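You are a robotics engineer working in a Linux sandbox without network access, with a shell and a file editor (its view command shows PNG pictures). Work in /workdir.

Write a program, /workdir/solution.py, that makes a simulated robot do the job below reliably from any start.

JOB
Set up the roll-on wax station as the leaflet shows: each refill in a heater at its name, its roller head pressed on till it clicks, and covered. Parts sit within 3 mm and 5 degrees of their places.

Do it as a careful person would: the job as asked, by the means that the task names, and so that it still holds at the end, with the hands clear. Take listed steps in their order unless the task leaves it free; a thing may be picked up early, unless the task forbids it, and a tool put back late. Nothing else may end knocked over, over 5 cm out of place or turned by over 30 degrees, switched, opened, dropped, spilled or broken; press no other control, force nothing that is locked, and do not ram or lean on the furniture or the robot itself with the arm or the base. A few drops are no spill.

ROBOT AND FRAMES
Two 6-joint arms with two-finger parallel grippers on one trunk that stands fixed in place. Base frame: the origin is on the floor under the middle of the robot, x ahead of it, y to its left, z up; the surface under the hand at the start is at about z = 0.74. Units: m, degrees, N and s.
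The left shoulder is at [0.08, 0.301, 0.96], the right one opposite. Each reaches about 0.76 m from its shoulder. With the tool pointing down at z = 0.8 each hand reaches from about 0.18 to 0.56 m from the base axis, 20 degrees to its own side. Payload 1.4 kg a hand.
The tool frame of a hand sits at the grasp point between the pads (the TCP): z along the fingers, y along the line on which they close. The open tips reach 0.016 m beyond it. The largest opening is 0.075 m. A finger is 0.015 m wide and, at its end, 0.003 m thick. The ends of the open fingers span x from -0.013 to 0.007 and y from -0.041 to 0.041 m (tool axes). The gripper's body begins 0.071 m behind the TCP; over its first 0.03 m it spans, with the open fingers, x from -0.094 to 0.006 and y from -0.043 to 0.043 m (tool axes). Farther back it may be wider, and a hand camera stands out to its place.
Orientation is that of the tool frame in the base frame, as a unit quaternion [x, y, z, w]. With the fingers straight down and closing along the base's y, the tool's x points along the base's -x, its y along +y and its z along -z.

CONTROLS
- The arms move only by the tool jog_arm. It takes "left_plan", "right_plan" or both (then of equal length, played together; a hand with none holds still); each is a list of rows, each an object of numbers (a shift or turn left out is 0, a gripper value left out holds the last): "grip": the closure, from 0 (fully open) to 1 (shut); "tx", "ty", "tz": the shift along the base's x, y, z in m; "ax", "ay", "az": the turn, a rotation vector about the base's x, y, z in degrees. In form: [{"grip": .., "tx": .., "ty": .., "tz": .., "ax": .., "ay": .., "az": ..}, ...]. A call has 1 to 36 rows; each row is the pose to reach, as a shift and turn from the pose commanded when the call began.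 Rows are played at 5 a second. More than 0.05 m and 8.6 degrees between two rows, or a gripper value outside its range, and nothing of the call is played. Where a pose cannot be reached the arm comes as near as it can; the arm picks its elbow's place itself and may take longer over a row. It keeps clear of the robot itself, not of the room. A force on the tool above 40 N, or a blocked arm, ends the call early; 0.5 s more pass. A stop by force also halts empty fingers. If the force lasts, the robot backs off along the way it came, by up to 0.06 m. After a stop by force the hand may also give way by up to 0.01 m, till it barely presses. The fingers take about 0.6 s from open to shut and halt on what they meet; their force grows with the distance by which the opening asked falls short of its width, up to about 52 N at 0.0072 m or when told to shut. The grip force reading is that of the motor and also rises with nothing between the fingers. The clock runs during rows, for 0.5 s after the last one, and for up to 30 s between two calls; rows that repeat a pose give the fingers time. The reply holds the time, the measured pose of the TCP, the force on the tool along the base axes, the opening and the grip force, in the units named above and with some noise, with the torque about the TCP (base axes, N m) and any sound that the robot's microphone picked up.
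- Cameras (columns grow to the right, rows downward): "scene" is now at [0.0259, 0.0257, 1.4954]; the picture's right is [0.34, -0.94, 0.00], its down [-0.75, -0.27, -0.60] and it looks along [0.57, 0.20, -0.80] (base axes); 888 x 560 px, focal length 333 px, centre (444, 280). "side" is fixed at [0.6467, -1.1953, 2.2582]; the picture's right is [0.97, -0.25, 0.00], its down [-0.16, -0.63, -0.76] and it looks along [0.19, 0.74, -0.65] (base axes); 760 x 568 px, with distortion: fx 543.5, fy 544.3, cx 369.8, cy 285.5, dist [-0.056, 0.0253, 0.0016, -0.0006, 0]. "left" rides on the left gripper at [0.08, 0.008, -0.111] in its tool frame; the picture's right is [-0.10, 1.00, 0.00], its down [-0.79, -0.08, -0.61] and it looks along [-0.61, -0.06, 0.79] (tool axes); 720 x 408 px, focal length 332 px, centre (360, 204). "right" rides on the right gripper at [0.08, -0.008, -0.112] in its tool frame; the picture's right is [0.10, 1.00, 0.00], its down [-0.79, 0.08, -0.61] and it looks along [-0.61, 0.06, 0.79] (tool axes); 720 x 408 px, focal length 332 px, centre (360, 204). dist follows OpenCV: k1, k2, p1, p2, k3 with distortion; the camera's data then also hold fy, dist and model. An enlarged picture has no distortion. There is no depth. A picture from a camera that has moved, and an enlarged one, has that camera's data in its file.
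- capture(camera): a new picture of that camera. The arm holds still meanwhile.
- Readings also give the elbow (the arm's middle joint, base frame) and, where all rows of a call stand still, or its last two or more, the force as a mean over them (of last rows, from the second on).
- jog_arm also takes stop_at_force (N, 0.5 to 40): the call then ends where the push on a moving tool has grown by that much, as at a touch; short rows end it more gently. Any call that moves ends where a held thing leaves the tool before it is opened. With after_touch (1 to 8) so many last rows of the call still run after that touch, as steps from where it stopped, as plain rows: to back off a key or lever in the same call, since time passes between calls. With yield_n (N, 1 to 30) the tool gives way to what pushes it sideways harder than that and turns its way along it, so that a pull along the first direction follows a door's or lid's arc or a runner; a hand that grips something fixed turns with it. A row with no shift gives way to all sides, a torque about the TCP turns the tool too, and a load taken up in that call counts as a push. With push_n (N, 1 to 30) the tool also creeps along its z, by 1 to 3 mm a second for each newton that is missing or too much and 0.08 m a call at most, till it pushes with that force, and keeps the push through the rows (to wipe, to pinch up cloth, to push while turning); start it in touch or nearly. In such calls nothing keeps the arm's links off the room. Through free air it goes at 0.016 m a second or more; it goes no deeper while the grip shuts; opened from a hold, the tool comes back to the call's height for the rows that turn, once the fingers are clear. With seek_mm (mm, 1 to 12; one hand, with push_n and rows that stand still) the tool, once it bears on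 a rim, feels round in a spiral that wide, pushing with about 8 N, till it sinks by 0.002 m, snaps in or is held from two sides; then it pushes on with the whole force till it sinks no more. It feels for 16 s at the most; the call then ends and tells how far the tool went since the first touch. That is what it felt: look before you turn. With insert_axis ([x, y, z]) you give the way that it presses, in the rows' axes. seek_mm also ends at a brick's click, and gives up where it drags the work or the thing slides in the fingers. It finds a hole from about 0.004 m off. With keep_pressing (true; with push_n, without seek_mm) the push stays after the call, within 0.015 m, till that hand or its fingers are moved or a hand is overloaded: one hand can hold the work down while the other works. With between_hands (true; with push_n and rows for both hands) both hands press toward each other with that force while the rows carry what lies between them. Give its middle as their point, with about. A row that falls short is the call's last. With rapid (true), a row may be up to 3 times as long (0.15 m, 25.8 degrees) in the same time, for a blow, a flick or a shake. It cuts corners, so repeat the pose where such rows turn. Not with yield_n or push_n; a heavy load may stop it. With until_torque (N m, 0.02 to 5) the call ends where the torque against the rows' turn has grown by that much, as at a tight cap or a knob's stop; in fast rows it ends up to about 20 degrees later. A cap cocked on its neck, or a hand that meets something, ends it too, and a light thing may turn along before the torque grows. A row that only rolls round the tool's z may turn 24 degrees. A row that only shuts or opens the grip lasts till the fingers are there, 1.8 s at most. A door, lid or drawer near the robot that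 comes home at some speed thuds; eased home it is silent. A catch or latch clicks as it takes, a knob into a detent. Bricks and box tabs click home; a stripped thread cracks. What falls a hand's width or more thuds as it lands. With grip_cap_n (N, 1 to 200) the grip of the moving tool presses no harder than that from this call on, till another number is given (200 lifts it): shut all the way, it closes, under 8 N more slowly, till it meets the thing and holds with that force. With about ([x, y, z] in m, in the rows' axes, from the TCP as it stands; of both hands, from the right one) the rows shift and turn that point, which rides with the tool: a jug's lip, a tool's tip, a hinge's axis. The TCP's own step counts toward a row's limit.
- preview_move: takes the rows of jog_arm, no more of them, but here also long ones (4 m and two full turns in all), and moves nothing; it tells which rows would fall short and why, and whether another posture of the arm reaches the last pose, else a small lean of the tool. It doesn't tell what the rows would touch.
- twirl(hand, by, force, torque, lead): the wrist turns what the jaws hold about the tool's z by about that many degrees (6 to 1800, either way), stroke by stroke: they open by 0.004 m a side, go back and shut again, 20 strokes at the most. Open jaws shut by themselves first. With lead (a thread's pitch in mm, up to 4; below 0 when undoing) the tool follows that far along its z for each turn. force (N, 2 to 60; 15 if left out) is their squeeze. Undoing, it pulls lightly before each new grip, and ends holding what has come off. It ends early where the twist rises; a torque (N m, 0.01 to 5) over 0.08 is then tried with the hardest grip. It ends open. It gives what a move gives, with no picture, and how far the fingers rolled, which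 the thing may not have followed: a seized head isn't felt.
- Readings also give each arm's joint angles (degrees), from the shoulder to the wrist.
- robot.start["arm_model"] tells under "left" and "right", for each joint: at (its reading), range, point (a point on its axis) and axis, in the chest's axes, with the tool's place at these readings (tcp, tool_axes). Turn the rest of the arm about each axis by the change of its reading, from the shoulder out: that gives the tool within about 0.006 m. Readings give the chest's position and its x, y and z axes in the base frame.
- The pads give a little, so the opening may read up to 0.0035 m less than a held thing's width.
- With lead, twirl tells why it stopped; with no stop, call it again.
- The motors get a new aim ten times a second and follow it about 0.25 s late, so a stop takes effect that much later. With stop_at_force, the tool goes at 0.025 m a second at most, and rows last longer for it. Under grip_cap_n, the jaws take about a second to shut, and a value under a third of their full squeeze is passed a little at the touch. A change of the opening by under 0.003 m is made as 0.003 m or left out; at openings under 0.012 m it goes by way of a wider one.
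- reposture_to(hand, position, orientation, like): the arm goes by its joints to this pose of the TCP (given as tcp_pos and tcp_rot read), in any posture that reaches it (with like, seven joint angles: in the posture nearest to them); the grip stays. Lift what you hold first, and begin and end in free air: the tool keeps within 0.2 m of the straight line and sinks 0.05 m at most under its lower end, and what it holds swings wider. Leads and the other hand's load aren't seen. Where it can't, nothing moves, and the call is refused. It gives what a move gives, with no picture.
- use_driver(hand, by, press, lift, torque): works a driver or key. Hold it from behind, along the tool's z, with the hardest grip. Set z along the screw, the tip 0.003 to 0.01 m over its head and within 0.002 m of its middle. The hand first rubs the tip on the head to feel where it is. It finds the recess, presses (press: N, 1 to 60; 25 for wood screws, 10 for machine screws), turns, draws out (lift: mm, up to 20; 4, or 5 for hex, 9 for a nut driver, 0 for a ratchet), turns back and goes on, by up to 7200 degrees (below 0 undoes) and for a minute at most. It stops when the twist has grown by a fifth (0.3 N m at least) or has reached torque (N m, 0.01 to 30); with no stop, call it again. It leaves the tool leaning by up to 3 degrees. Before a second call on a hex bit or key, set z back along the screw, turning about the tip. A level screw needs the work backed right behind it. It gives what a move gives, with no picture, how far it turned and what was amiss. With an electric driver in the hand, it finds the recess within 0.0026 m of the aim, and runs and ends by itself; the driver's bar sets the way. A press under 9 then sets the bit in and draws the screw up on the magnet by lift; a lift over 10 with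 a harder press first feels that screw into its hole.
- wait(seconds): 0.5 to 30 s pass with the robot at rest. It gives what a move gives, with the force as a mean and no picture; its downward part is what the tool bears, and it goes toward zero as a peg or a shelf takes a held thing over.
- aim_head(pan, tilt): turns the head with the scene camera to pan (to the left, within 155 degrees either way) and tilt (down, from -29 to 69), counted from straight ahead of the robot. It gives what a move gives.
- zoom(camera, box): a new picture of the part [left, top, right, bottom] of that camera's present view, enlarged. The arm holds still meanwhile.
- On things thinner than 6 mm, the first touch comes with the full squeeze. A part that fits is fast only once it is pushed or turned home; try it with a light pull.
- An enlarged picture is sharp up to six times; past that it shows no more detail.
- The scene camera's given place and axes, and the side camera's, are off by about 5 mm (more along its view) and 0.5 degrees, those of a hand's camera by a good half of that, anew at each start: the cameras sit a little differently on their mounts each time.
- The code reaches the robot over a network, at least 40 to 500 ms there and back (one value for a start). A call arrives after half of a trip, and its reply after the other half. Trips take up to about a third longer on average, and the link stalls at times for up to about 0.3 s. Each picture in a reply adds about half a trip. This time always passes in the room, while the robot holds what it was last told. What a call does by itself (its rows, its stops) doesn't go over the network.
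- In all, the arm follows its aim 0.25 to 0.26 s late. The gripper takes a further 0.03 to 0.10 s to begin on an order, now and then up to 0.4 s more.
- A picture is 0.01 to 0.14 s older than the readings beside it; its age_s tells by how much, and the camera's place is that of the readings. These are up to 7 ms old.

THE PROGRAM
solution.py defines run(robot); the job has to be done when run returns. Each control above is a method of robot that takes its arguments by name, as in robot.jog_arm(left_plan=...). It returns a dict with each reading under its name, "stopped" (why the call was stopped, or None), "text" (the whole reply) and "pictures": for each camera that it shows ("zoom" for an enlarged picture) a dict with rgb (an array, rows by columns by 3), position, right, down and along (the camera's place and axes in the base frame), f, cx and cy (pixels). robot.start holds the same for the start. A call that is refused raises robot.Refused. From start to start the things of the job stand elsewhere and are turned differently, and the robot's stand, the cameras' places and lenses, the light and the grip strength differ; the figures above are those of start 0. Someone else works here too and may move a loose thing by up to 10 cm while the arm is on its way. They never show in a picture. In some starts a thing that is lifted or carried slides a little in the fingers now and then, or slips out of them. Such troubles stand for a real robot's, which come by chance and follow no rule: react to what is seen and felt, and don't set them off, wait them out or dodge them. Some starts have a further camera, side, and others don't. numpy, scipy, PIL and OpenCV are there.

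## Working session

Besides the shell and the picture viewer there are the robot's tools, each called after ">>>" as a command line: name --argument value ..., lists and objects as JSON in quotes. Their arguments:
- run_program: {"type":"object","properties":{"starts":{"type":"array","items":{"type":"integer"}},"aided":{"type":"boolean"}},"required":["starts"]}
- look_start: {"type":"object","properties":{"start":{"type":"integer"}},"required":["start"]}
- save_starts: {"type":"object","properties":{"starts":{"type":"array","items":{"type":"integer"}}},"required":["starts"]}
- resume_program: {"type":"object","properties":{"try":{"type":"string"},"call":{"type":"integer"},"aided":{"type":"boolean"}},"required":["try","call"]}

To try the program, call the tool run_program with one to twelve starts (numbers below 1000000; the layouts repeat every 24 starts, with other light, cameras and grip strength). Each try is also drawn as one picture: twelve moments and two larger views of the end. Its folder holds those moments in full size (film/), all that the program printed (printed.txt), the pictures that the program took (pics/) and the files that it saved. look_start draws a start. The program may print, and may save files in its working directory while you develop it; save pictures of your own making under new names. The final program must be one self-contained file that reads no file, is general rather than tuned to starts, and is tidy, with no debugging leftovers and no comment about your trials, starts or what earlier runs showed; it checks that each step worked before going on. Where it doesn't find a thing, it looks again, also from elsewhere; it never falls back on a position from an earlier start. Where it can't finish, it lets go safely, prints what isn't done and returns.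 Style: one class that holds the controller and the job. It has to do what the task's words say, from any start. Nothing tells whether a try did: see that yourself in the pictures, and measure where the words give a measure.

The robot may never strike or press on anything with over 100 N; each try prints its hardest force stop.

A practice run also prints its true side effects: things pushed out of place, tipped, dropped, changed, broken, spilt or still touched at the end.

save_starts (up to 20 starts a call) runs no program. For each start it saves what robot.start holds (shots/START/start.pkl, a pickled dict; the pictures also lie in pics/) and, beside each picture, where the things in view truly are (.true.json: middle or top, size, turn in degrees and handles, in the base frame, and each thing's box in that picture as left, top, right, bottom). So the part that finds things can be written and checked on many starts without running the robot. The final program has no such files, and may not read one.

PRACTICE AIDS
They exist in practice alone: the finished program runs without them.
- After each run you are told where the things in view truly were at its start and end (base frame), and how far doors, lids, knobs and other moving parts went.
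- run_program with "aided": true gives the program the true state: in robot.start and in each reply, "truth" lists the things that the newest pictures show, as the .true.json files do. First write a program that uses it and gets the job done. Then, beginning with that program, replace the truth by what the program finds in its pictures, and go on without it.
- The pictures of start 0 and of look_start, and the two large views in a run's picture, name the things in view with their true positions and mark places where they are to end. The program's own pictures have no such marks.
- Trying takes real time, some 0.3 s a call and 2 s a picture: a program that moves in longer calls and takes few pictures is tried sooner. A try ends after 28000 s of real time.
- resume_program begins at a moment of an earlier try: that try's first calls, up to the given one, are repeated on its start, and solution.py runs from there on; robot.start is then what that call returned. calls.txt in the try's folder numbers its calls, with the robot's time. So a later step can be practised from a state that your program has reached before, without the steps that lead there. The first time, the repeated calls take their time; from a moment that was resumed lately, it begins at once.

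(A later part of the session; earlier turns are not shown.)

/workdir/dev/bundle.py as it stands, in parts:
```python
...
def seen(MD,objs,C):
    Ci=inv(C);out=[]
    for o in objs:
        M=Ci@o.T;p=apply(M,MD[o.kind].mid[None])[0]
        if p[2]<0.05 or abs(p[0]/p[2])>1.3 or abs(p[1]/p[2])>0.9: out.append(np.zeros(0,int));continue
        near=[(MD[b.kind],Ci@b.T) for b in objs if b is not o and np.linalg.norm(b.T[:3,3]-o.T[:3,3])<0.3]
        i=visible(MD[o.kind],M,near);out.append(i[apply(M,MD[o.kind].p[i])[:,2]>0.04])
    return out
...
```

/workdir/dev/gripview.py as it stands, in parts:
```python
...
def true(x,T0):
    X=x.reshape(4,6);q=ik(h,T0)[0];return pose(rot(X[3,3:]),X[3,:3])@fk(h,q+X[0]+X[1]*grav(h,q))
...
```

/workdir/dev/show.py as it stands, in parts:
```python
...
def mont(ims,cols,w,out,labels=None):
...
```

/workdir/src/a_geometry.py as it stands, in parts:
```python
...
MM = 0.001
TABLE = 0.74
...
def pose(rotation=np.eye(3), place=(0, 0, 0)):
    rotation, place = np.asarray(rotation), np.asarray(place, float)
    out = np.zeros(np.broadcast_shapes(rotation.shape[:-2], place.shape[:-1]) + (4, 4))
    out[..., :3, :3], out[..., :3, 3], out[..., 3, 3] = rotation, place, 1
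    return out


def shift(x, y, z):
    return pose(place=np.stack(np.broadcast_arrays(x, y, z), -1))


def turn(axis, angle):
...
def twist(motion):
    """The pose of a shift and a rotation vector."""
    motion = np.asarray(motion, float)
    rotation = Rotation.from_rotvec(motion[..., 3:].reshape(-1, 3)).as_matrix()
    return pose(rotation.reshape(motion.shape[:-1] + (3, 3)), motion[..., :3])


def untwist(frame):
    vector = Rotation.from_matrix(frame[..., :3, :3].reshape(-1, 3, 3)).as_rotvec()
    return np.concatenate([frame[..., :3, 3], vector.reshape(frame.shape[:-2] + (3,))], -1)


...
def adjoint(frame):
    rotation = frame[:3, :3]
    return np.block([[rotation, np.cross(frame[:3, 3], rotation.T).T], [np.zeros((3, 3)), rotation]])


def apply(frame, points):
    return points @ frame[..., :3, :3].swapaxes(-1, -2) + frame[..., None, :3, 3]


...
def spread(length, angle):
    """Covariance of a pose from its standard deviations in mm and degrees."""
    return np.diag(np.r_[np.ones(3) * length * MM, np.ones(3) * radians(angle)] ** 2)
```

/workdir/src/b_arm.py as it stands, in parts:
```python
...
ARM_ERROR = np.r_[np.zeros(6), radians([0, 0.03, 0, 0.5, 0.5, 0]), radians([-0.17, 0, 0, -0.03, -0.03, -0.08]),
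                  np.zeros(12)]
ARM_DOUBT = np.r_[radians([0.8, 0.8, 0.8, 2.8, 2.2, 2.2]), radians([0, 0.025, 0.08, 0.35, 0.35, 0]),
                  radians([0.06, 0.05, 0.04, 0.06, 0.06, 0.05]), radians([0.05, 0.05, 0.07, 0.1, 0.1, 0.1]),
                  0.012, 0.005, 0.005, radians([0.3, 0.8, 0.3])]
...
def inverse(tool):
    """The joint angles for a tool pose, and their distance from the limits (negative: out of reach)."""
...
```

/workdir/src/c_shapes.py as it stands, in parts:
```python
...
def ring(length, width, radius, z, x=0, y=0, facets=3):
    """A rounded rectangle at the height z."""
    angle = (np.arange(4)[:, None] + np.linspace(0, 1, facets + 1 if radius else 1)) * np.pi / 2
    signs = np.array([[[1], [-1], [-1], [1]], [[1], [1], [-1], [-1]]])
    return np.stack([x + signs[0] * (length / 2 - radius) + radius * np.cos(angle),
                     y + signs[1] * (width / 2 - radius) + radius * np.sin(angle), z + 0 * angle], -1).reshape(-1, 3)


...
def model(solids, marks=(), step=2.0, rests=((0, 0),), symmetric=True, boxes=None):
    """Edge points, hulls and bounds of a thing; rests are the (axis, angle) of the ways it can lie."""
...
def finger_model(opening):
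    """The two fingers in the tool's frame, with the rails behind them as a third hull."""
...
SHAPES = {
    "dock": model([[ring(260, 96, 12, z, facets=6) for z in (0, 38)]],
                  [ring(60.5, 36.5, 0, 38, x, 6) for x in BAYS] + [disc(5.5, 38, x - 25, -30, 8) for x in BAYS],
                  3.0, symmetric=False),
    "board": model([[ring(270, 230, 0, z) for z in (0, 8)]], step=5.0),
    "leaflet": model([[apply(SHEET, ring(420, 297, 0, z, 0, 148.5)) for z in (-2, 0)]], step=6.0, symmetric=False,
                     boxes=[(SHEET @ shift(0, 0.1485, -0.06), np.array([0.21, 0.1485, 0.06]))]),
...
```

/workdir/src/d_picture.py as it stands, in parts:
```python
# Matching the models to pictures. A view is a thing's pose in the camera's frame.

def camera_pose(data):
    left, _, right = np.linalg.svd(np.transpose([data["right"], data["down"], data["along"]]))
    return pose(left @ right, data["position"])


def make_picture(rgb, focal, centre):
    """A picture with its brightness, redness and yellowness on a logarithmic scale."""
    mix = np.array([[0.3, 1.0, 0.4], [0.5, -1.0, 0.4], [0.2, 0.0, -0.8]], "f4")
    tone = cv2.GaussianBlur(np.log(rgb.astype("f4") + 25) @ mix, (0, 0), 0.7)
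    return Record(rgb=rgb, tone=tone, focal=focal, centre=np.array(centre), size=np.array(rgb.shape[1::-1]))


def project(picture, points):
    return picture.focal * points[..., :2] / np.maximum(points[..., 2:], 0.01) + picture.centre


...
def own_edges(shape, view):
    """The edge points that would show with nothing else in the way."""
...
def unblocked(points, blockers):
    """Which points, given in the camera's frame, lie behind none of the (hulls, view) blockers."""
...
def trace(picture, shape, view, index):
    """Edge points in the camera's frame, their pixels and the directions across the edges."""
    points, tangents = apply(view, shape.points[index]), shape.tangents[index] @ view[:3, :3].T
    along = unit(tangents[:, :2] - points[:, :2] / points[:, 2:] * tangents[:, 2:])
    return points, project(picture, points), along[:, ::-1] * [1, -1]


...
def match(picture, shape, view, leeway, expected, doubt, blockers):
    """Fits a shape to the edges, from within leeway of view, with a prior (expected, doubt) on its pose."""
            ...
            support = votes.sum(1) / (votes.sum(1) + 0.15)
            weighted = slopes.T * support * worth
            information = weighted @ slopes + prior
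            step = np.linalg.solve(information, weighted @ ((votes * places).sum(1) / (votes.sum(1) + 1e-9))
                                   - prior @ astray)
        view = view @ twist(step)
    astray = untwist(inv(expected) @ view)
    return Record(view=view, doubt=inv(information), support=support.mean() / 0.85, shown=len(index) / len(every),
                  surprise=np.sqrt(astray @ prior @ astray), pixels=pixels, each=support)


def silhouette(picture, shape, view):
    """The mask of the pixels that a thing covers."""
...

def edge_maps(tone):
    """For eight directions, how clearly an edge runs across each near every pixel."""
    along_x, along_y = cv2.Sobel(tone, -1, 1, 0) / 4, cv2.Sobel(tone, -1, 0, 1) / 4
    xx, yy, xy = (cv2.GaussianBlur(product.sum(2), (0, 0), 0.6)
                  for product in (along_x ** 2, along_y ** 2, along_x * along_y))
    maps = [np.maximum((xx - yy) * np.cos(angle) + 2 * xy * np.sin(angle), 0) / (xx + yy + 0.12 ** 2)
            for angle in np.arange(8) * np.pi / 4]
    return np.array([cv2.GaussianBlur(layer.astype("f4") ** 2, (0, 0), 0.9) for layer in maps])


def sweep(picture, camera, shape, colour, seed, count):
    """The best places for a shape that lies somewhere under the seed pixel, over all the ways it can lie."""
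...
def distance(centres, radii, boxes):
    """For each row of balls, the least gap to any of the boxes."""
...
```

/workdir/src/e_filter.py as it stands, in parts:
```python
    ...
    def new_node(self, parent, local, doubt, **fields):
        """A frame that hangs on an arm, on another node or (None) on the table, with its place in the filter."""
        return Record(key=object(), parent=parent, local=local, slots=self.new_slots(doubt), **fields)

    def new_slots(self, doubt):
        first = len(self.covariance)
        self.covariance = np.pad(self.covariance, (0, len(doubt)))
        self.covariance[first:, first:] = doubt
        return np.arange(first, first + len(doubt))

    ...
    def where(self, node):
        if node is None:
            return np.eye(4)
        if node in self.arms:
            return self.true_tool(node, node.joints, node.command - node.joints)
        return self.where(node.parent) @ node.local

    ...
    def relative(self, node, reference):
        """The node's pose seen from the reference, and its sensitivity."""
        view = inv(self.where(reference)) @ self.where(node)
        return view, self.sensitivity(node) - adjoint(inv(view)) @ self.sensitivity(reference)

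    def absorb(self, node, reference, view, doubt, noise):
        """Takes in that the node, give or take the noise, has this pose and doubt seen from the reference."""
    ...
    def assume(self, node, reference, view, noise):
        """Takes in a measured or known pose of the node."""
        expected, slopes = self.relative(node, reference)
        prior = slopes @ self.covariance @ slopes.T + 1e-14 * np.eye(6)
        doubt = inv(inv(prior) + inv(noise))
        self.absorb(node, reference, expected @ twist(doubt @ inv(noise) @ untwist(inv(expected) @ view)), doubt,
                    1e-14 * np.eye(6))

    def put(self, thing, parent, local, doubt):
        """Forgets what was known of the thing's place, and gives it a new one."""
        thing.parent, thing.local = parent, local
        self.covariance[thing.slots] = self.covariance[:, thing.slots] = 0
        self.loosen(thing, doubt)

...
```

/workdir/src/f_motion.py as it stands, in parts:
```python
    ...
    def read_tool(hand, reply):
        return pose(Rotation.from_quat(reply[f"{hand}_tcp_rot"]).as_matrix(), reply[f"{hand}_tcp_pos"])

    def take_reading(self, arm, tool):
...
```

View /tmp/g.png

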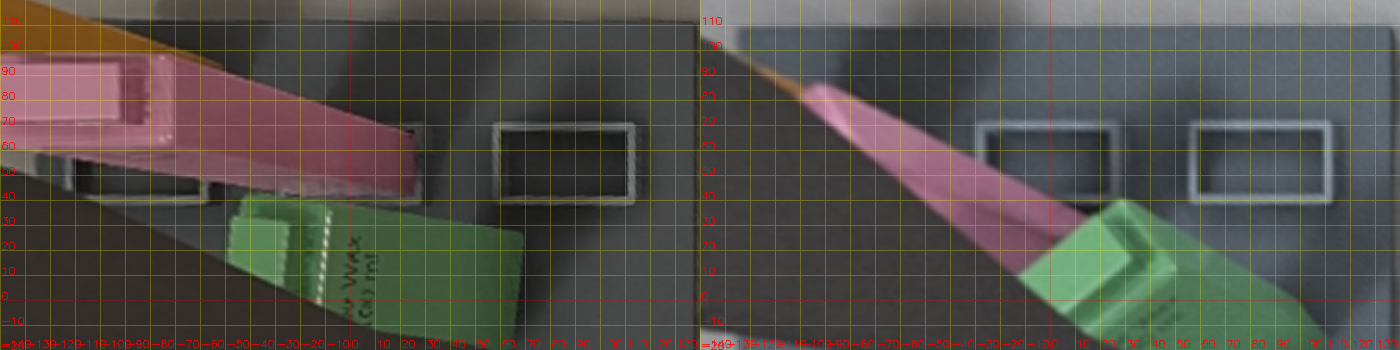

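```bash
cd /workdir/src; python3 - <<'E'
s=open('c_shapes.py').read()
s=s.replace('''    "board": model([[ring(270, 230, 0, z) for z in (0, 8)]], step=5.0),
''','''    "board": model([[ring(270, 230, 0, z) for z in (0, 8)]], step=5.0),
''')
s=s.rstrip()+'''

# Name: shape, how many there are, and the colour as redness and yellowness (None: white).
KINDS = {
    "dock": ("dock", 1, None),
    "leaflet": ("leaflet", 1, None),
    "board": ("board", 2, (-0.065, -0.07)),
    "honey refill": ("refill", 1, (0.25, 0.6)),
    "rose refill": ("refill", 1, (0.34, 0.0)),
    "aloe refill": ("refill", 1, (-0.3, 0.08)),
    "sleeve": ("sleeve", 3, None),
    "medium head": ("medium head", 1, (0.3, -0.33)),
    "narrow head": ("narrow head", 1, (-0.72, -0.32)),
    "cover": ("cover", 3, (0.08, -0.03)),
    "wide head": ("wide head", 1, None),
}
FITTINGS = ("dock", "leaflet", "board")


'''
open('c_shapes.py','w').write(s)
s=open('d_picture.py').read()
s=s.replace('''                  surprise=np.sqrt(astray @ prior @ astray), pixels=pixels, each=support)''','''                  merit=(support - 0.45).sum(), surprise=np.sqrt(astray @ prior @ astray), pixels=pixels, each=support)''')
s=s.replace('''def edge_maps(tone):''','''def colour_map(picture, colour):
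    """How well each pixel fits a colour. White things are grey and brighter than what lies around them."""
    tone = cv2.GaussianBlur(picture.tone, (0, 0), 1) - picture.neutral
    light, hue = tone[..., 0], tone[..., 1:]
    if colour is None:
        span = int(picture.focal * 0.2)
        around = cv2.morphologyEx(light, cv2.MORPH_OPEN, np.ones((span, span), "u1"))
        return np.clip(np.maximum(light - 0.1, light - around - 0.12) / 0.15, 0, 1) * (norm(hue, axis=2) < 0.055)
    colour = np.array(colour, "f4")
    nearest = np.clip(hue @ colour / (colour @ colour), 0.8, 1.2)[..., None] * colour
    return np.exp(-0.5 * (norm(hue - nearest, axis=2) / (0.012 + 0.16 * norm(colour))) ** 2) * (light > -1.2)


def edge_maps(tone):''')
open('d_picture.py','w').write(s)
E
cat > e_seeing.py <<'E'
    # Seeing

    def photograph(self, arm, thing=None):
        """A picture from the hand's camera, enlarged around the thing if one is given."""
        if thing is None:
            data = self.robot.capture(camera=arm.name)["pictures"][arm.name]
        else:
            middle = apply(inv(self.where(arm.camera)) @ self.where(thing), thing.shape.middle[None])[0]
            half = arm.lens.size / 2 * np.clip((norm(thing.shape.half) + 0.03) / middle[2] * 2, 0.2, 1)
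            centre = np.clip(project(arm.lens, middle), half, arm.lens.size - half)
            frame = np.r_[centre - half, centre + half].round().astype(int).tolist()
            data = self.robot.zoom(camera=arm.name, box=frame)["pictures"]["zoom"]
        self.take_reading(arm, camera_pose(data) @ inv(arm.mount))
        picture = make_picture(data["rgb"], data["f"], (data["cx"] - 0.5, data["cy"] - 0.5))
        if len(arm.greys) < 3 and thing is None:
            lit = picture.tone[picture.tone[..., 0] > 4.6][::7]
            arm.greys.append(lit[norm(lit[:, 1:] - np.median(lit[:, 1:], 0), axis=1) < 0.1])
        picture.arm, picture.neutral = arm, np.median(np.vstack(arm.greys), 0)
        picture.seen, picture.missed = [], []
        return picture

    def blockers(self, arm, thing, view):
        """What may stand between the camera and a thing with this view."""
        back = inv(self.where(arm.camera))
        out = [(finger_model(round(arm.opening, 3)).hulls, back @ self.where(arm))]
        middle = apply(view, thing.shape.middle[None])[0]
        for other in self.things:
            if other is not thing and other.kind != "board":
                place = back @ self.where(other)
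                theirs = apply(place, other.shape.middle[None])[0]
                sight = np.clip(theirs @ middle / (middle @ middle), 0, 1) * middle
                if norm(theirs - sight) < norm(thing.shape.half) + norm(other.shape.half):
                    out.append((other.shape.hulls, place))
        return out

    def fit(self, picture, thing, leeway=None):
        """Matches the thing where it is expected."""
        view, slopes = self.relative(thing, picture.arm.camera)
        noise = spread(0.15, np.degrees(0.15 * MM / norm(thing.shape.half)))
        doubt = slopes @ self.covariance @ slopes.T + noise
        if apply(view, thing.shape.corners)[:, 2].min() < 0.02:
            return None
        fit = match(picture, thing.shape, view, doubt if leeway is None else leeway, view, doubt,
                    self.blockers(picture.arm, thing, view))
        if fit:
            fit.noise = noise
        return fit

    def accept(self, picture, thing, fit):
        self.absorb(thing, picture.arm.camera, fit.view, fit.doubt, fit.noise)
        picture.seen.append(thing)
        picture.fits = getattr(picture, "fits", []) + [fit]

    def track(self, picture):
        """Updates all known things from the picture, and notes which of them are not where they were."""
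        for thing in sorted(self.things, key=lambda each: -norm(each.shape.half)):
            fit = self.fit(picture, thing)
            if fit and fit.shown > 0.25 and fit.support > 0.72 and fit.surprise < 6:
                self.accept(picture, thing, fit)
            elif fit and fit.shown > 0.5:
                picture.missed.append(thing)
        return picture

    def identify(self, picture, thing, seed, colour):
        """The best match for the thing among all the ways it could lie under the seed pixel."""
        shape, best = thing.shape, None
        camera = self.where(picture.arm.camera)
        loose = spread(np.array([40, 40, 0.3]), np.array([0.05, 0.05, 30])) if thing.kind in FITTINGS else spread(
            np.array([30, 30, 6]), np.array([9, 9, 20]))
        around = spread(55 * norm(shape.half) + 1, 3)
        for place in sweep(picture, camera, shape, colour, seed, 3 if thing.kind == "board" else 8):
            axes = adjoint(pose(place[:3, :3].T, shape.middle))
            self.put(thing, None, place, axes @ loose @ axes.T)
            fit = self.fit(picture, thing, axes @ around @ axes.T)
            if fit and fit.surprise < 5 and (best is None or fit.merit > best.merit):
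                covered = silhouette(picture, shape, fit.view) > 0
                fit.fill, fit.start = colour[covered & picture.open].mean(), (place, axes @ loose @ axes.T)
                best = fit if fit.fill > 0.15 else best
        if best:
            self.put(thing, None, *best.start)
        return best

    def open_ground(self, picture):
        """Marks the pixels that show the work area, not the fingers and not a thing already seen."""
        camera = self.where(picture.arm.camera)
        pixels = np.moveaxis(np.mgrid[:picture.size[1]:4, :picture.size[0]:4][::-1], 0, -1)
        rays = np.dstack([pixels - picture.centre, np.full(pixels.shape[:2], picture.focal)]) / picture.focal
        sights = rays @ camera[:3, :3].T
        ground = camera[:3, 3] + sights * (camera[2, 3] - TABLE - 0.03) / np.maximum(-sights[..., 2:], 0.01)
        free = (abs(ground[..., :2] - [0.54, 0]) < [0.34, 0.72]).all(-1)
        fingers = [(finger_model(round(picture.arm.opening, 3)).hulls, inv(picture.arm.camera.local))]
        free &= unblocked(rays.reshape(-1, 3) * 0.3, fingers).reshape(free.shape)
        picture.open = cv2.resize(free.astype("u1"), tuple(picture.size), interpolation=cv2.INTER_NEAREST) > 0
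        for thing in self.things:
            if thing.kind != "board" and thing not in picture.missed:
                picture.open &= silhouette(picture, thing.shape, inv(camera) @ self.where(thing)) == 0

    def missing(self, kind):
        return KINDS[kind][1] - sum(thing.kind == kind for thing in self.things)

    def discover(self, picture, kinds):
        """Searches the picture for things of these kinds that are not yet known."""
        for kind in kinds:
            if not self.missing(kind):
                continue
            shape, colour = SHAPES[KINDS[kind][0]], colour_map(picture, KINDS[kind][2])
            self.open_ground(picture)
            camera = self.where(picture.arm.camera)
            size = picture.focal * norm(shape.half) / (camera[2, 3] - TABLE) * 0.8
            scale = max(1, size / 10)
            small = cv2.resize(colour * picture.open, None, fx=1 / scale, fy=1 / scale, interpolation=cv2.INTER_AREA)
            mass = cv2.GaussianBlur(small, (0, 0), 0.4 * size / scale, borderType=cv2.BORDER_CONSTANT)
            for _ in range(8):
                seed = np.array(np.unravel_index(mass.argmax(), mass.shape)[::-1])
                if mass.max() < 0.2 or not self.missing(kind):
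                    break
                cv2.circle(mass, seed.tolist(), int(0.9 * size / scale), 0, -1)
                thing = self.spare.pop() if self.spare else self.new_node(None, np.eye(4), spread(1, 1))
                thing.kind, thing.shape, thing.seated = kind, shape, False
                fit = self.identify(picture, thing, (seed + 0.5) * scale, colour * picture.open)
                if fit and self.convincing(thing, fit, camera @ fit.view):
                    self.things.append(thing)
                    self.accept(picture, thing, fit)
                    self.open_ground(picture)
                    mass *= cv2.resize(picture.open.astype("f4"), mass.shape[::-1])
                else:
                    self.spare.append(thing)

    def convincing(self, thing, fit, place):
        """Whether a match is good enough to be a thing, and leaves the room of the others to them."""
        middle = apply(place, thing.shape.middle[None])[None]
        others = [(self.where(other) @ frame, half) for other in self.things for frame, half in other.shape.boxes
                  if other is not thing and (other.kind == "board") == (thing.kind == "board")]
        return (fit.support > 0.8 and fit.shown > (0.5 if thing.kind in FITTINGS else 0.7)
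                and distance(middle, 0, others)[0] > 0.005)

E
cat > /workdir/dev/off0.py <<'E'
"""offline harness"""
import pickle,sys,time
S='/workdir/src/'
exec(''.join(open(S+f).read() for f in ('a_geometry.py','b_arm.py','c_shapes.py','d_picture.py')))
exec('class W:\n'+''.join(open(S+f).read() for f in ('e_filter.py','e_seeing.py','f_motion.py')))
sys.path.insert(0,'/workdir/dev');from show import mont
np.set_printoptions(precision=2,suppress=True,linewidth=200)
def kind_of(n):
    for k in ('dock','sleeve','cover','board'):
        if k in n and 'gift' not in n: return k
    for k in ('wide','medium','narrow'):
        if k in n: return k+' head'
    if 'refill' in n: return n.split()[0]+' refill'
def truth_poses(t):
    h=t['size'][2]/2;a=radians(t['tilt']);Y=shift(*t['centre'])@turn(2,radians(t['yaw']))
    if t['tilt']==0: return [Y@shift(0,0,-h)]
    return [Y@turn(ax,s*a)@shift(0,0,-h) for ax,s in ((0,1),(0,-1),(1,1),(1,-1))]
def overlay(pic,fits=None,scale=1):
    im=cv2.resize(pic.rgb,None,fx=scale,fy=scale,interpolation=cv2.INTER_CUBIC)
    for f in getattr(pic,'fits',[]) if fits is None else fits:
        for p,e in zip((f.pixels+.5)*scale-.5,f.each): cv2.circle(im,(int(p[0]*16),int(p[1]*16)),9,(0,255,0) if e>.5 else (255,0,0),-1,cv2.LINE_AA,4)
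    return im
class D(W):
    def __init__(s,start):
        s.arms=[];s.things=[];s.covariance=np.zeros((0,0));s.spare=[];s.robot=s
        for name,side in (('left',1),('right',-1)):
            base=shift(0.06,0.3*side,0.96);T=s.read_tool(name,start);q=inverse(inv(base)@T)[0];c=start['pictures'][name]
            a=Record(key=object(),name=name,base=base,joints=q,command=q.copy(),error=ARM_ERROR.copy(),slots=s.new_slots(np.diag(ARM_DOUBT**2)),opening=0.075,load=None,side=side,greys=[],
                mount=inv(T)@camera_pose(c),lens=make_picture(c['rgb'],c['f'],(c['cx'],c['cy'])))
            a.camera=s.new_node(a,a.mount,spread(np.array([2,2,3]),0.25));s.arms.append(a)
    def capture(s,camera): return dict(pictures={camera:s.l['pic']})
    def load(s,l):
        a=s.arms[l['cam']=='right'];s.l=l;a.command=l['command'];a.opening=l['opening'];return a,s.photograph(a)
RUNS=['009_start1']+[f'010_start{k}' for k in (0,2,3,4,5,30,31,32,33,34,35)]
E
cat > /workdir/dev/off3.py <<'E'
exec(open('/workdir/dev/off0.py').read())
O=pickle.load(open('/workdir/dev/off1.pkl','rb'))
for run in [RUNS[int(k)] for k in sys.argv[1:]] or RUNS:
    d=pickle.load(open(f'/workdir/runs/{run}/log.pkl','rb'));s=D(d['start']);t0=time.time();ims=[];when={}
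    T={(t['name'],tuple(t['centre'])):t for l in d['log'] for t in l['truth'] if kind_of(t['name'])}
    for n,l in enumerate([l for l in d['log'] if l['tag']=='full']):
        a,pic=s.load(l)
        if not hasattr(a,'cal'):
            dock=[t for t in s.things if t.kind=='dock']
            if dock:
                t=dock[0];keep=(t.local,s.covariance.copy());s.things.remove(t);pic.missed=[]
                s.discover(pic,['dock']);new=[x for x in s.things if x.kind=='dock'];s.things.append(t)
                if new: s.assume(new[0],t,np.eye(4),spread(.05,.02));s.things.remove(new[0])
            else: s.discover(pic,['dock'])
            if pic.seen: a.cal=1
            else: ims.append(overlay(pic));continue
        s.track(pic);s.discover(pic,KINDS);ims.append(overlay(pic))
        for t in s.things: when.setdefault(id(t),n)
    msg=[]
    dk=[t for t in s.things if t.kind=='dock'][0];G=truth_poses([t for t in T.values() if 'dock' in t['name']][0])[0]@inv(dk.local)
    for t in s.things:
        P=G@t.local
        if t.kind=='leaflet': msg.append('leaf@%d %s %.0f'%(when[id(t)],np.round(P[:2,3],3),np.degrees(np.arctan2(P[1,0],P[0,0]))));continue
        c=apply(P,t.shape.middle[None])[0];tt=min([x for x in T.values() if kind_of(x['name'])==t.kind],key=lambda x:norm(c-x['centre']))
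        e=norm(c-tt['centre'])*1000;tl=abs(np.degrees(np.arccos(min(P[2,2],1)))-tt['tilt'])
        ea=min(np.degrees(norm(untwist(inv(Q@turn(2,r))@P)[3:])) for Q in truth_poses(tt) for r in (0,np.pi))
        if e>5 or ea>6: msg.append('BAD %s@%d %.0fmm %.0fdeg tilt%d/%.0f'%(t.kind,when[id(t)],e,ea,tt['tilt'],tl))
    print(run,'%.0fs'%(time.time()-t0),'missing',[k for k in KINDS if s.missing(k)],'last',max(when.values()),msg,flush=True)
    mont(ims,3,600,f'/tmp/o_{run}.png',list(range(len(ims))))
E
cd /workdir; export OMP_NUM_THREADS=1; (python3 dev/off3.py 0 1 2 3 4 5 > /tmp/a.txt 2>&1 &  python3 dev/off3.py 6 7 8 9 10 11 > /tmp/b.txt 2>&1; wait); cat /tmp/a.txt /tmp/b.txt | tail -30
```

```text
<string>:155: RuntimeWarning: Mean of empty slice.
numpy/_core/_methods.py:144: RuntimeWarning: invalid value encountered in divide
  ret = ret.dtype.type(ret / rcount)
009_start1 21s missing ['leaflet', 'board'] last 5 ['BAD sleeve@0 10mm 22deg tilt76/22', 'BAD narrow head@0 3mm 9deg tilt121/2', 'BAD cover@1 2mm 8deg tilt12/0', 'BAD wide head@5 509mm 76deg tilt108/11']
010_start0 38s missing [] last 10 ['BAD cover@3 17mm 15deg tilt0/15', 'BAD cover@4 9mm 8deg tilt0/7', 'leaf@5 [0.67 0.12] -85']
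010_start2 26s missing [] last 7 ['BAD aloe refill@0 9mm 2deg tilt0/1', 'BAD sleeve@0 342mm 102deg tilt0/100', 'BAD narrow head@0 2mm 15deg tilt108/1', 'BAD cover@1 9mm 16deg tilt0/16', 'leaf@5 [0.7  0.03] -100']
010_start3 31s missing [] last 11 ['BAD medium head@0 5mm 2deg tilt0/2', 'BAD cover@1 15mm 19deg tilt0/19', 'BAD board@7 7mm 0deg tilt0/0', 'BAD wide head@7 5mm 2deg tilt143/2', 'leaf@11 [0.71 0.04] -89']
010_start4 32s missing [] last 8 ['BAD cover@1 13mm 20deg tilt0/20', 'leaf@5 [ 0.69 -0.01] -91']
010_start5 18s missing ['leaflet'] last 7 ['BAD cover@5 6mm 7deg tilt12/2', 'BAD cover@5 13mm 7deg tilt0/7', 'BAD cover@5 6mm 6deg tilt0/6', 'BAD board@7 6mm 1deg tilt0/0']
<string>:155: RuntimeWarning: Mean of empty slice.
numpy/_core/_methods.py:144: RuntimeWarning: invalid value encountered in divide
  ret = ret.dtype.type(ret / rcount)
010_start30 35s missing ['leaflet'] last 9 ['BAD medium head@0 9mm 29deg tilt108/29']
010_start31 25s missing [] last 11 ['BAD cover@1 2mm 8deg tilt15/3', 'BAD wide head@5 407mm 86deg tilt108/20', 'leaf@11 [ 0.73 -0.  ] -91']
010_start32 32s missing [] last 11 ['BAD sleeve@1 3mm 7deg tilt10/1', 'BAD cover@1 10mm 20deg tilt0/20', 'leaf@11 [0.66 0.01] -98']
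010_start33 41s missing ['leaflet', 'sleeve', 'wide head'] last 7 ['BAD board@5 6mm 1deg tilt0/0', 'BAD honey refill@5 15mm 3deg tilt0/3', 'BAD rose refill@5 12mm 2deg tilt0/1', 'BAD cover@5 24mm 12deg tilt0/10', 'BAD cover@5 11mm 7deg tilt0/7', 'BAD cover@6 12mm 11deg tilt16/1']
010_start34 34s missing [] last 9 ['BAD cover@0 1mm 8deg tilt12/1', 'BAD cover@1 2mm 8deg tilt12/1', 'leaf@5 [ 0.72 -0.07] -86', 'BAD rose refill@7 5mm 1deg tilt0/1', 'BAD wide head@9 5mm 12deg tilt117/1']
010_start35 32s missing [] last 7 ['BAD sleeve@0 1mm 8deg tilt11/0', 'BAD cover@0 2mm 16deg tilt0/16', 'BAD cover@2 1mm 8deg tilt14/1', 'leaf@5 [ 0.67 -0.05] -84']
```

```bash
cd /workdir; python3 - <<'E'
import cv2,numpy as np
def tile(run,k):
    im=cv2.imread(f'/tmp/o_{run}.png');return im[k//3*340:k//3*340+340,k%3*600:k%3*600+600]
T=[tile('010_start0',5),tile('010_start30',5),tile('010_start33',0),tile('010_start33',5)]
cv2.imwrite('/tmp/g.png',np.vstack([np.hstack(T[:2]),np.hstack(T[2:])]))
E
```

```text
(no output)
```

View /tmp/g.png

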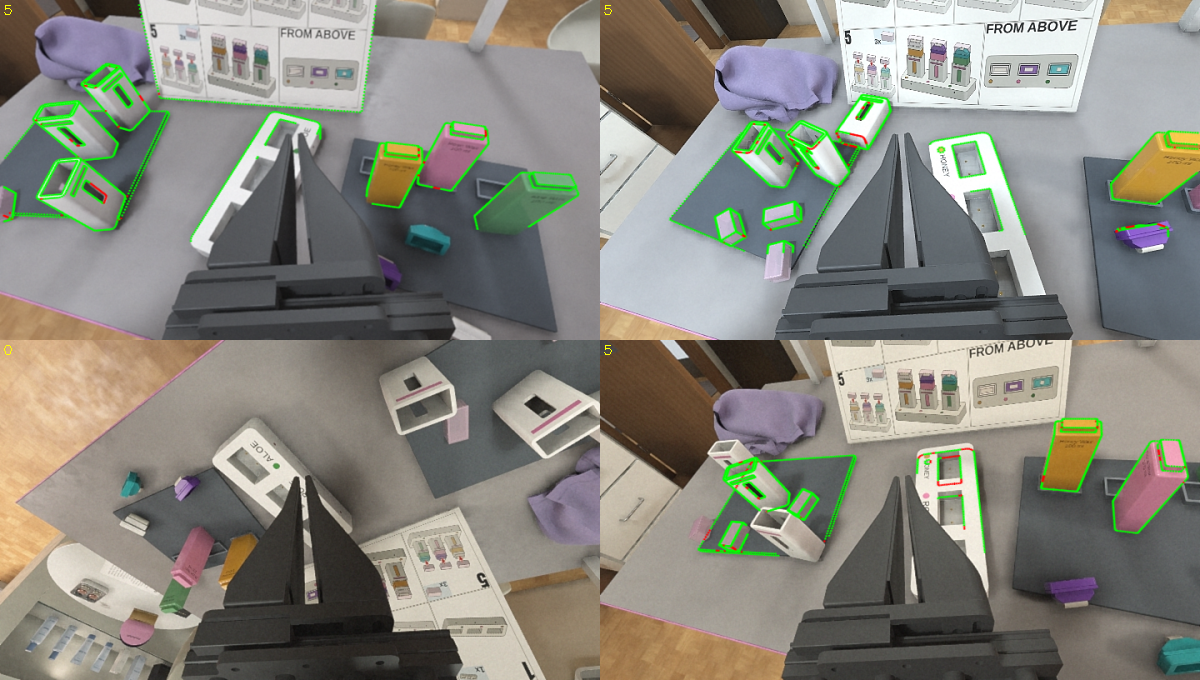

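```bash
cd /workdir; cat > dev/off4.py <<'E'
exec(open('/workdir/dev/off0.py').read())
O=pickle.load(open('/workdir/dev/off1.pkl','rb'));bad=[];E={}
for run in [RUNS[int(k)] for k in sys.argv[1:]] or RUNS:
    d=pickle.load(open(f'/workdir/runs/{run}/log.pkl','rb'));s=D(d['start']);o=O[run]
    for k,nm,P in o['things']: s.things.append(s.new_node(None,P,spread(.1,.1),kind=kind_of(nm),shape=SHAPES[k],true=P))
    for n,l in enumerate(d['log']):
        if run in('010_start5','010_start33') and l['cam']=='left': continue
        a,pic=s.load(l);s.covariance[:]=0;a.camera.local=inv(s.where(a))@o['C'][n];C=o['C'][n]
        if l['tag']!='zoom': continue
        for t in list(s.things):
            if not('head' in t.kind or t.kind in('cover','sleeve')): continue
            s.put(t,None,t.true,spread(.5,.5));f=s.fit(pic,t)
            if not f or f.shown<.85: continue
            s.things.remove(t);s.open_ground(pic);seed=project(pic,apply(inv(C)@t.true,t.shape.middle[None]))[0]+np.random.normal(0,8,2)
            g=s.identify(pic,t,seed,colour_map(pic,KINDS[t.kind][2])*pic.open);s.things.append(t);t.local=t.true
            if not g: print(run,n,t.kind,'none');continue
            P=C@g.view;e=norm(apply(P,t.shape.middle[None])-apply(t.true,t.shape.middle[None]))*1000
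            ea=min(np.degrees(norm(untwist(inv(t.true@turn(2,r))@P)[3:])) for r in (0,np.pi));E.setdefault(t.kind,[]).append((e,ea,g.support,g.fill))
            if e>4 or ea>5:
                print(run,n,t.kind,'%.1fmm %.0fdeg sup %.2f/%.2f merit %.0f/%.0f tilt %.0f/%.0f'%(e,ea,g.support,f.support,g.merit,f.merit,np.degrees(np.arccos(P[2,2])),np.degrees(np.arccos(min(1,t.true[2,2])))))
                u=np.clip(seed.astype(int),90,pic.size-90);bad.append(np.hstack([overlay(pic,x)[u[1]-90:u[1]+90,u[0]-90:u[0]+90] for x in([],[g])]))
for k,v in E.items(): print(k,len(v),np.percentile(v,[5,50,90],axis=0).T.tolist() and np.round(np.percentile(v,[5,50,90],axis=0).T,2).tolist())
if bad: mont(bad[:12],3,480,'/tmp/g.png')
E
OMP_NUM_THREADS=1 python3 dev/off4.py 2>&1 | tail -40
```

```text
009_start1 14 narrow head 0.6mm 6deg sup 0.88/0.86 merit 113/107 tilt 120/120
010_start0 8 cover 3.6mm 6deg sup 0.76/0.68 merit 32/25 tilt 6/1
010_start2 15 narrow head 2.0mm 10deg sup 0.95/0.79 merit 120/71 tilt 107/108
010_start2 17 narrow head 1.6mm 10deg sup 0.94/0.79 merit 121/72 tilt 107/108
010_start3 10 cover 1.2mm 7deg sup 0.97/0.84 merit 49/35 tilt 7/1
010_start4 16 narrow head 4.3mm 1deg sup 0.92/0.91 merit 107/105 tilt 108/107
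010_start4 17 narrow head 4.1mm 1deg sup 0.92/0.91 merit 107/106 tilt 108/107
010_start30 9 cover 5.0mm 4deg sup 0.93/0.87 merit 44/43 tilt 4/0
010_start30 10 cover 4.9mm 4deg sup 0.93/0.88 merit 45/39 tilt 3/0
010_start30 15 narrow head 1.1mm 9deg sup 0.87/0.88 merit 79/80 tilt 111/107
010_start30 21 wide head 5.4mm 1deg sup 0.88/0.82 merit 81/97 tilt 107/108
010_start31 2 cover 4.4mm 6deg sup 0.93/0.94 merit 45/46 tilt 9/13
010_start31 10 cover 6.0mm 6deg sup 0.89/0.83 merit 46/38 tilt 15/13
010_start31 11 cover 14.6mm 3deg sup 0.85/0.83 merit 41/38 tilt 10/13
010_start31 12 cover 6.2mm 2deg sup 0.75/0.73 merit 30/33 tilt 14/12
010_start34 15 wide head 1.1mm 7deg sup 0.85/0.90 merit 97/111 tilt 116/117
010_start35 11 cover 1.4mm 5deg sup 0.97/0.95 merit 49/47 tilt 5/1
narrow head 19 [[0.38, 1.64, 3.36], [0.23, 0.63, 9.33], [0.86, 0.92, 0.95], [0.68, 0.87, 0.96]]
cover 36 [[0.55, 1.39, 4.95], [0.2, 1.15, 5.43], [0.65, 0.89, 0.96], [0.82, 0.87, 0.93]]
medium head 13 [[0.15, 1.87, 3.26], [0.27, 0.49, 2.21], [0.86, 0.91, 0.92], [0.6, 0.79, 0.85]]
wide head 22 [[0.36, 1.23, 1.9], [0.17, 0.7, 3.23], [0.82, 0.91, 0.95], [0.78, 0.93, 0.97]]
sleeve 2 [[0.45, 0.7, 0.92], [0.36, 0.38, 0.41], [0.91, 0.91, 0.91], [0.79, 0.81, 0.82]]
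```

View /tmp/g.png

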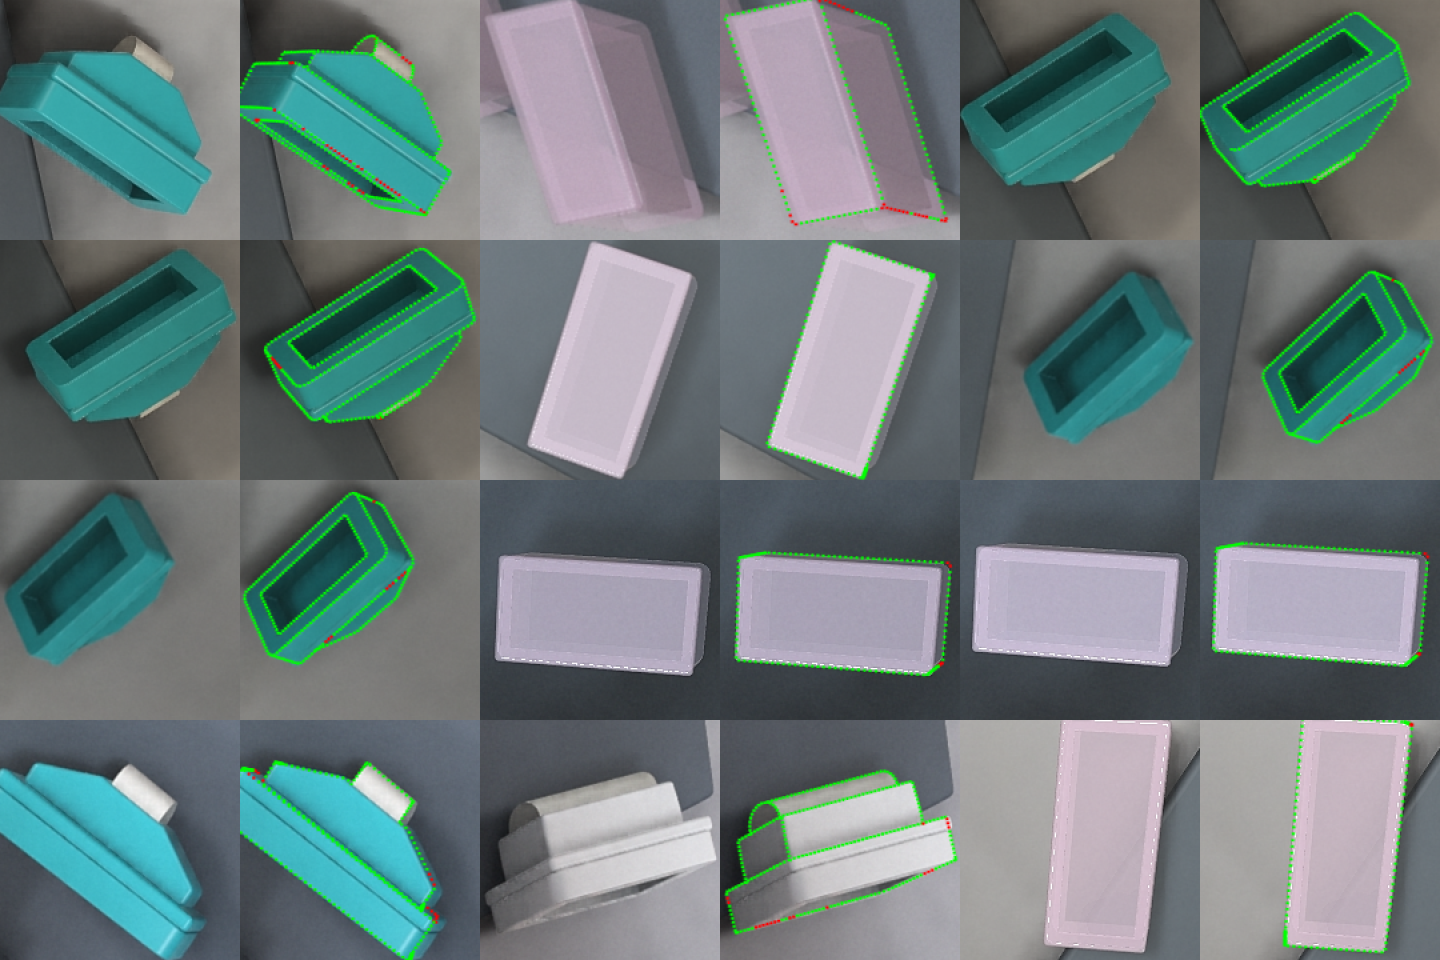

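```bash
cd /workdir; cat > dev/off5.py <<'E'
exec(open('/workdir/dev/off0.py').read())
L=pickle.load(open('runs/007_start0/log.pkl','rb'));st=pickle.load(open('shots/0/start.pkl','rb'));s=D(st)
ims=[]
for l in L:
    if l['tag'] in('ownz0.4','ownz0.8'):
        a=s.arms[l['cam']=='right'];c=l['pic'];pic=make_picture(c['rgb'],c['f'],[c['cx']-.5,c['cy']-.5])
        err={'left':(2.3,.2,1.0,0,.19,.07),'right':(-1.5,-.2,1.2,-.1,-.17,-.1)}[a.name]
        view=inv(a.mount@twist(np.r_[np.array(err[:3])*MM,radians(err[3:])]));sh=finger_model(round(l['read'][a.name+'_gripper_width'],3))
        i=own_edges(sh,view);_,px,_=trace(pic,sh,view,i)
        pic.rgb=(255*(pic.rgb/255.)**.6).astype('u1')
        ims.append(overlay(pic,[Record(pixels=px,each=px[:,0]*0)]))
mont(ims,2,720,'/tmp/g.png')
E
python3 dev/off5.py
```

```text
(no output)
```

View /tmp/g.png

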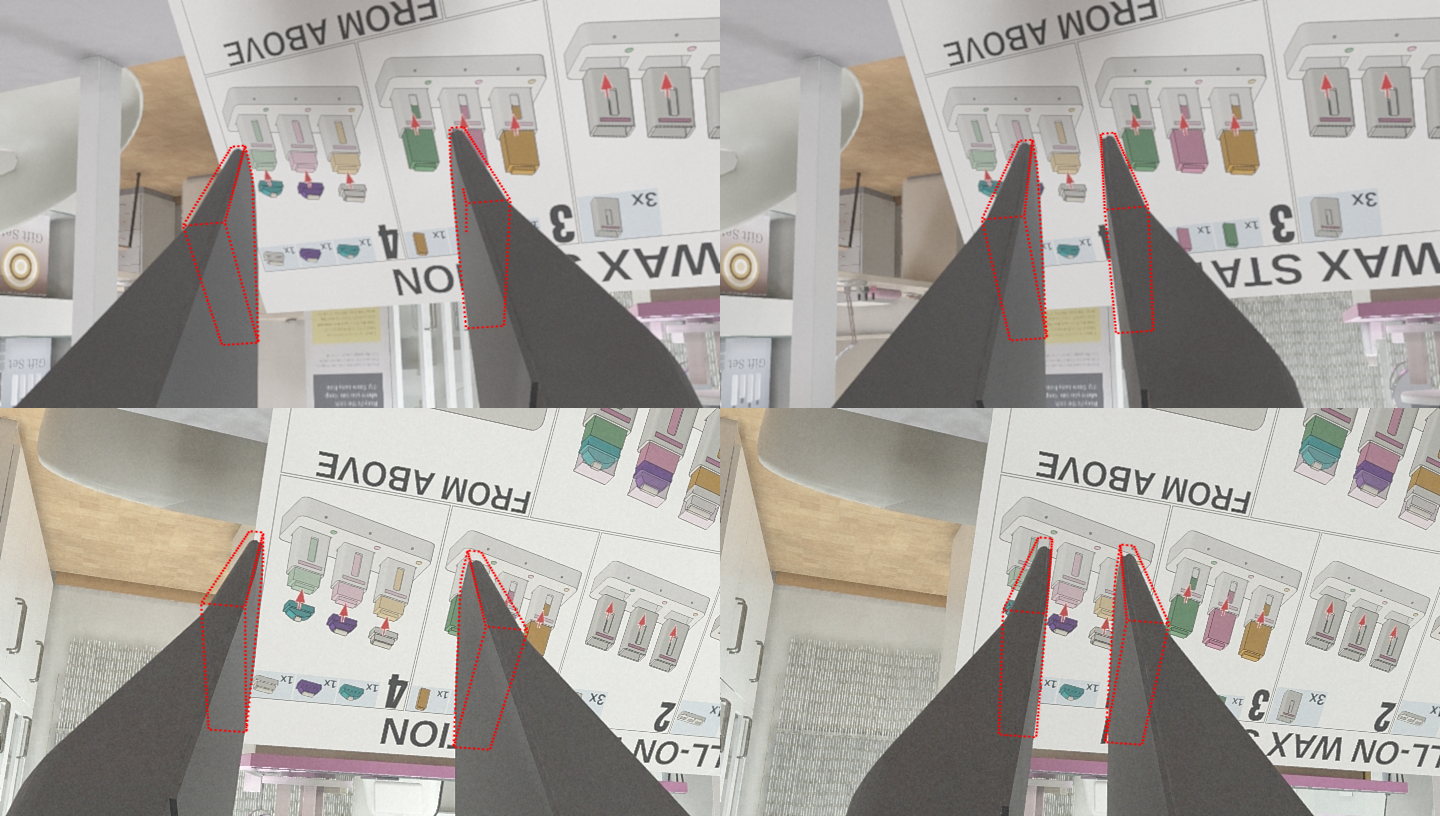

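```bash
cd /workdir; cat > dev/off6.py <<'E'
exec(open('/workdir/dev/off0.py').read())
from scipy.optimize import minimize
def fm(opening,p):
    half=opening/MM/2
    tips=[[ring(top-edge,th,0,z,(top+edge)/2,side*(half+th/2)) for z,edge,top,th in ((-12,p[0],p[1],p[2]),(p[3],p[4],p[5],p[6]))] for side in (1,-1)]
    sh=model(tips,step=1.0);k=sh.points[:,2]>-0.0119
    sh.points,sh.tangents,sh.normals,sh.sharp=sh.points[k],sh.tangents[k],sh.normals[k],sh.sharp[k]&False;sh.hulls=[];return sh
P=[]
for k in list(range(12))+list(range(24,36)):
    st=pickle.load(open(f'shots/{k}/start.pkl','rb'));s=D(st)
    for a in s.arms: P.append((a.lens,inv(a.mount),st[a.name+'_gripper_width'],(k,a.name)));a.lens.centre=a.lens.centre-.5
for run in RUNS:
    d=pickle.load(open(f'/workdir/runs/{run}/log.pkl','rb'));s=D(d['start'])
    for l in [l for l in d['log'] if l['tag']=='full'][::6]:
        a,pic=s.load(l);P.append((pic,inv(a.mount),a.opening,(run,a.name)))
def ev(p,show=False):
    out=[];sh={}
    for pic,view,w,key in P:
        w=round(w,4);sh.setdefault(w,None);sh[w]=sh[w] or fm(w,p);A=adjoint(inv(view));doubt=A@spread(np.array([2.5,2.5,3.5]),.25)@A.T
        f=match(pic,sh[w],view,doubt,view,doubt,[]);out.append(np.r_[untwist(view@inv(f.view))[:3]*1000,f.support,w,norm(f.view[:3,3]-view[:3,3])])
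    return np.array(out)
p=np.array([-26,7,7.5,15,-1,6.5,2.5])
for it in range(3):
    for i in range(7):
        sc=[]
        for dlt in (-.7,0,.7):
            q=p.copy();q[i]+=dlt*(1,1,.5,1,1,1,.4)[i]*(1,.6,.4)[it];o=ev(q);sc.append((o[:,3].mean()-0.004*(o[:48,:3].mean(0)**2).sum(),tuple(q)))
        p=np.array(max(sc)[1])
    o=ev(p);print(p,'open mean',o[:48].mean(0),'sd',o[:48].std(0),'closed',o[48:].mean(0),o[48:].std(0))
for r,(_,_,_,key) in zip(o,P):
    if key[0] in (0,2,3,4,30,'010_start0','010_start2','010_start3','010_start4','010_start30'): print(key,r[:4])
E
OMP_NUM_THREADS=1 python3 dev/off6.py
```

```text
[-26.     7.     7.5   14.3   -1.7    7.2    2.78] open mean [-0.02 -0.95 -0.51  0.96  0.07  0.  ] sd [2.03 1.65 3.24 0.02 0.   0.  ] closed [-0.17 -1.41  2.53  0.96  0.    0.  ] [2.   1.55 1.47 0.02 0.   0.  ]
[-25.58   7.     7.5   13.88  -2.12   7.2    2.78] open mean [-0.02 -0.84 -0.76  0.96  0.07  0.  ] sd [2.03 1.65 3.26 0.02 0.   0.  ] closed [-0.17 -1.22  1.95  0.96  0.    0.  ] [2.   1.55 1.45 0.02 0.   0.  ]
[-25.3    7.     7.5   13.88  -2.4    6.92   2.78] open mean [-0.02 -0.81 -0.79  0.97  0.07  0.  ] sd [2.03 1.65 3.25 0.02 0.   0.  ] closed [-0.17 -1.02  1.45  0.96  0.    0.  ] [2.01 1.56 1.43 0.02 0.   0.  ]
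(0, 'left') [ 2.47  0.73 -1.71  0.98]
(0, 'right') [-2.   -0.47 -0.58  0.92]
(2, 'left') [ 3.32 -0.7  -4.46  0.98]
(2, 'right') [-3.63  0.   -2.12  0.96]
(3, 'left') [-1.57  2.06 -1.57  0.97]
(3, 'right') [-2.45 -2.86 -4.83  0.98]
(4, 'left') [ 0.56 -1.87  0.14  0.96]
(4, 'right') [ 4.52 -2.53  0.4   0.97]
(30, 'left') [-0.62  0.55 -0.17  0.94]
(30, 'right') [ 0.54 -3.17  5.08  0.95]
('010_start0', 'left') [ 1.71 -0.02  2.19  0.91]
('010_start0', 'right') [-1.49 -1.29  1.55  0.96]
('010_start2', 'left') [ 2.7  -1.64  0.24  0.96]
('010_start2', 'right') [-3.22 -0.67 -0.13  0.96]
('010_start3', 'left') [-2.14  1.1   1.97  0.97]
('010_start3', 'right') [-1.88 -3.89  0.66  0.96]
('010_start4', 'left') [-0.02 -2.29  0.79  0.96]
('010_start4', 'right') [ 5.09 -3.11  1.88  0.97]
('010_start30', 'left') [-1.07  0.11  1.72  0.99]
('010_start30', 'right') [ 1.19 -3.14  3.68  0.97]
```

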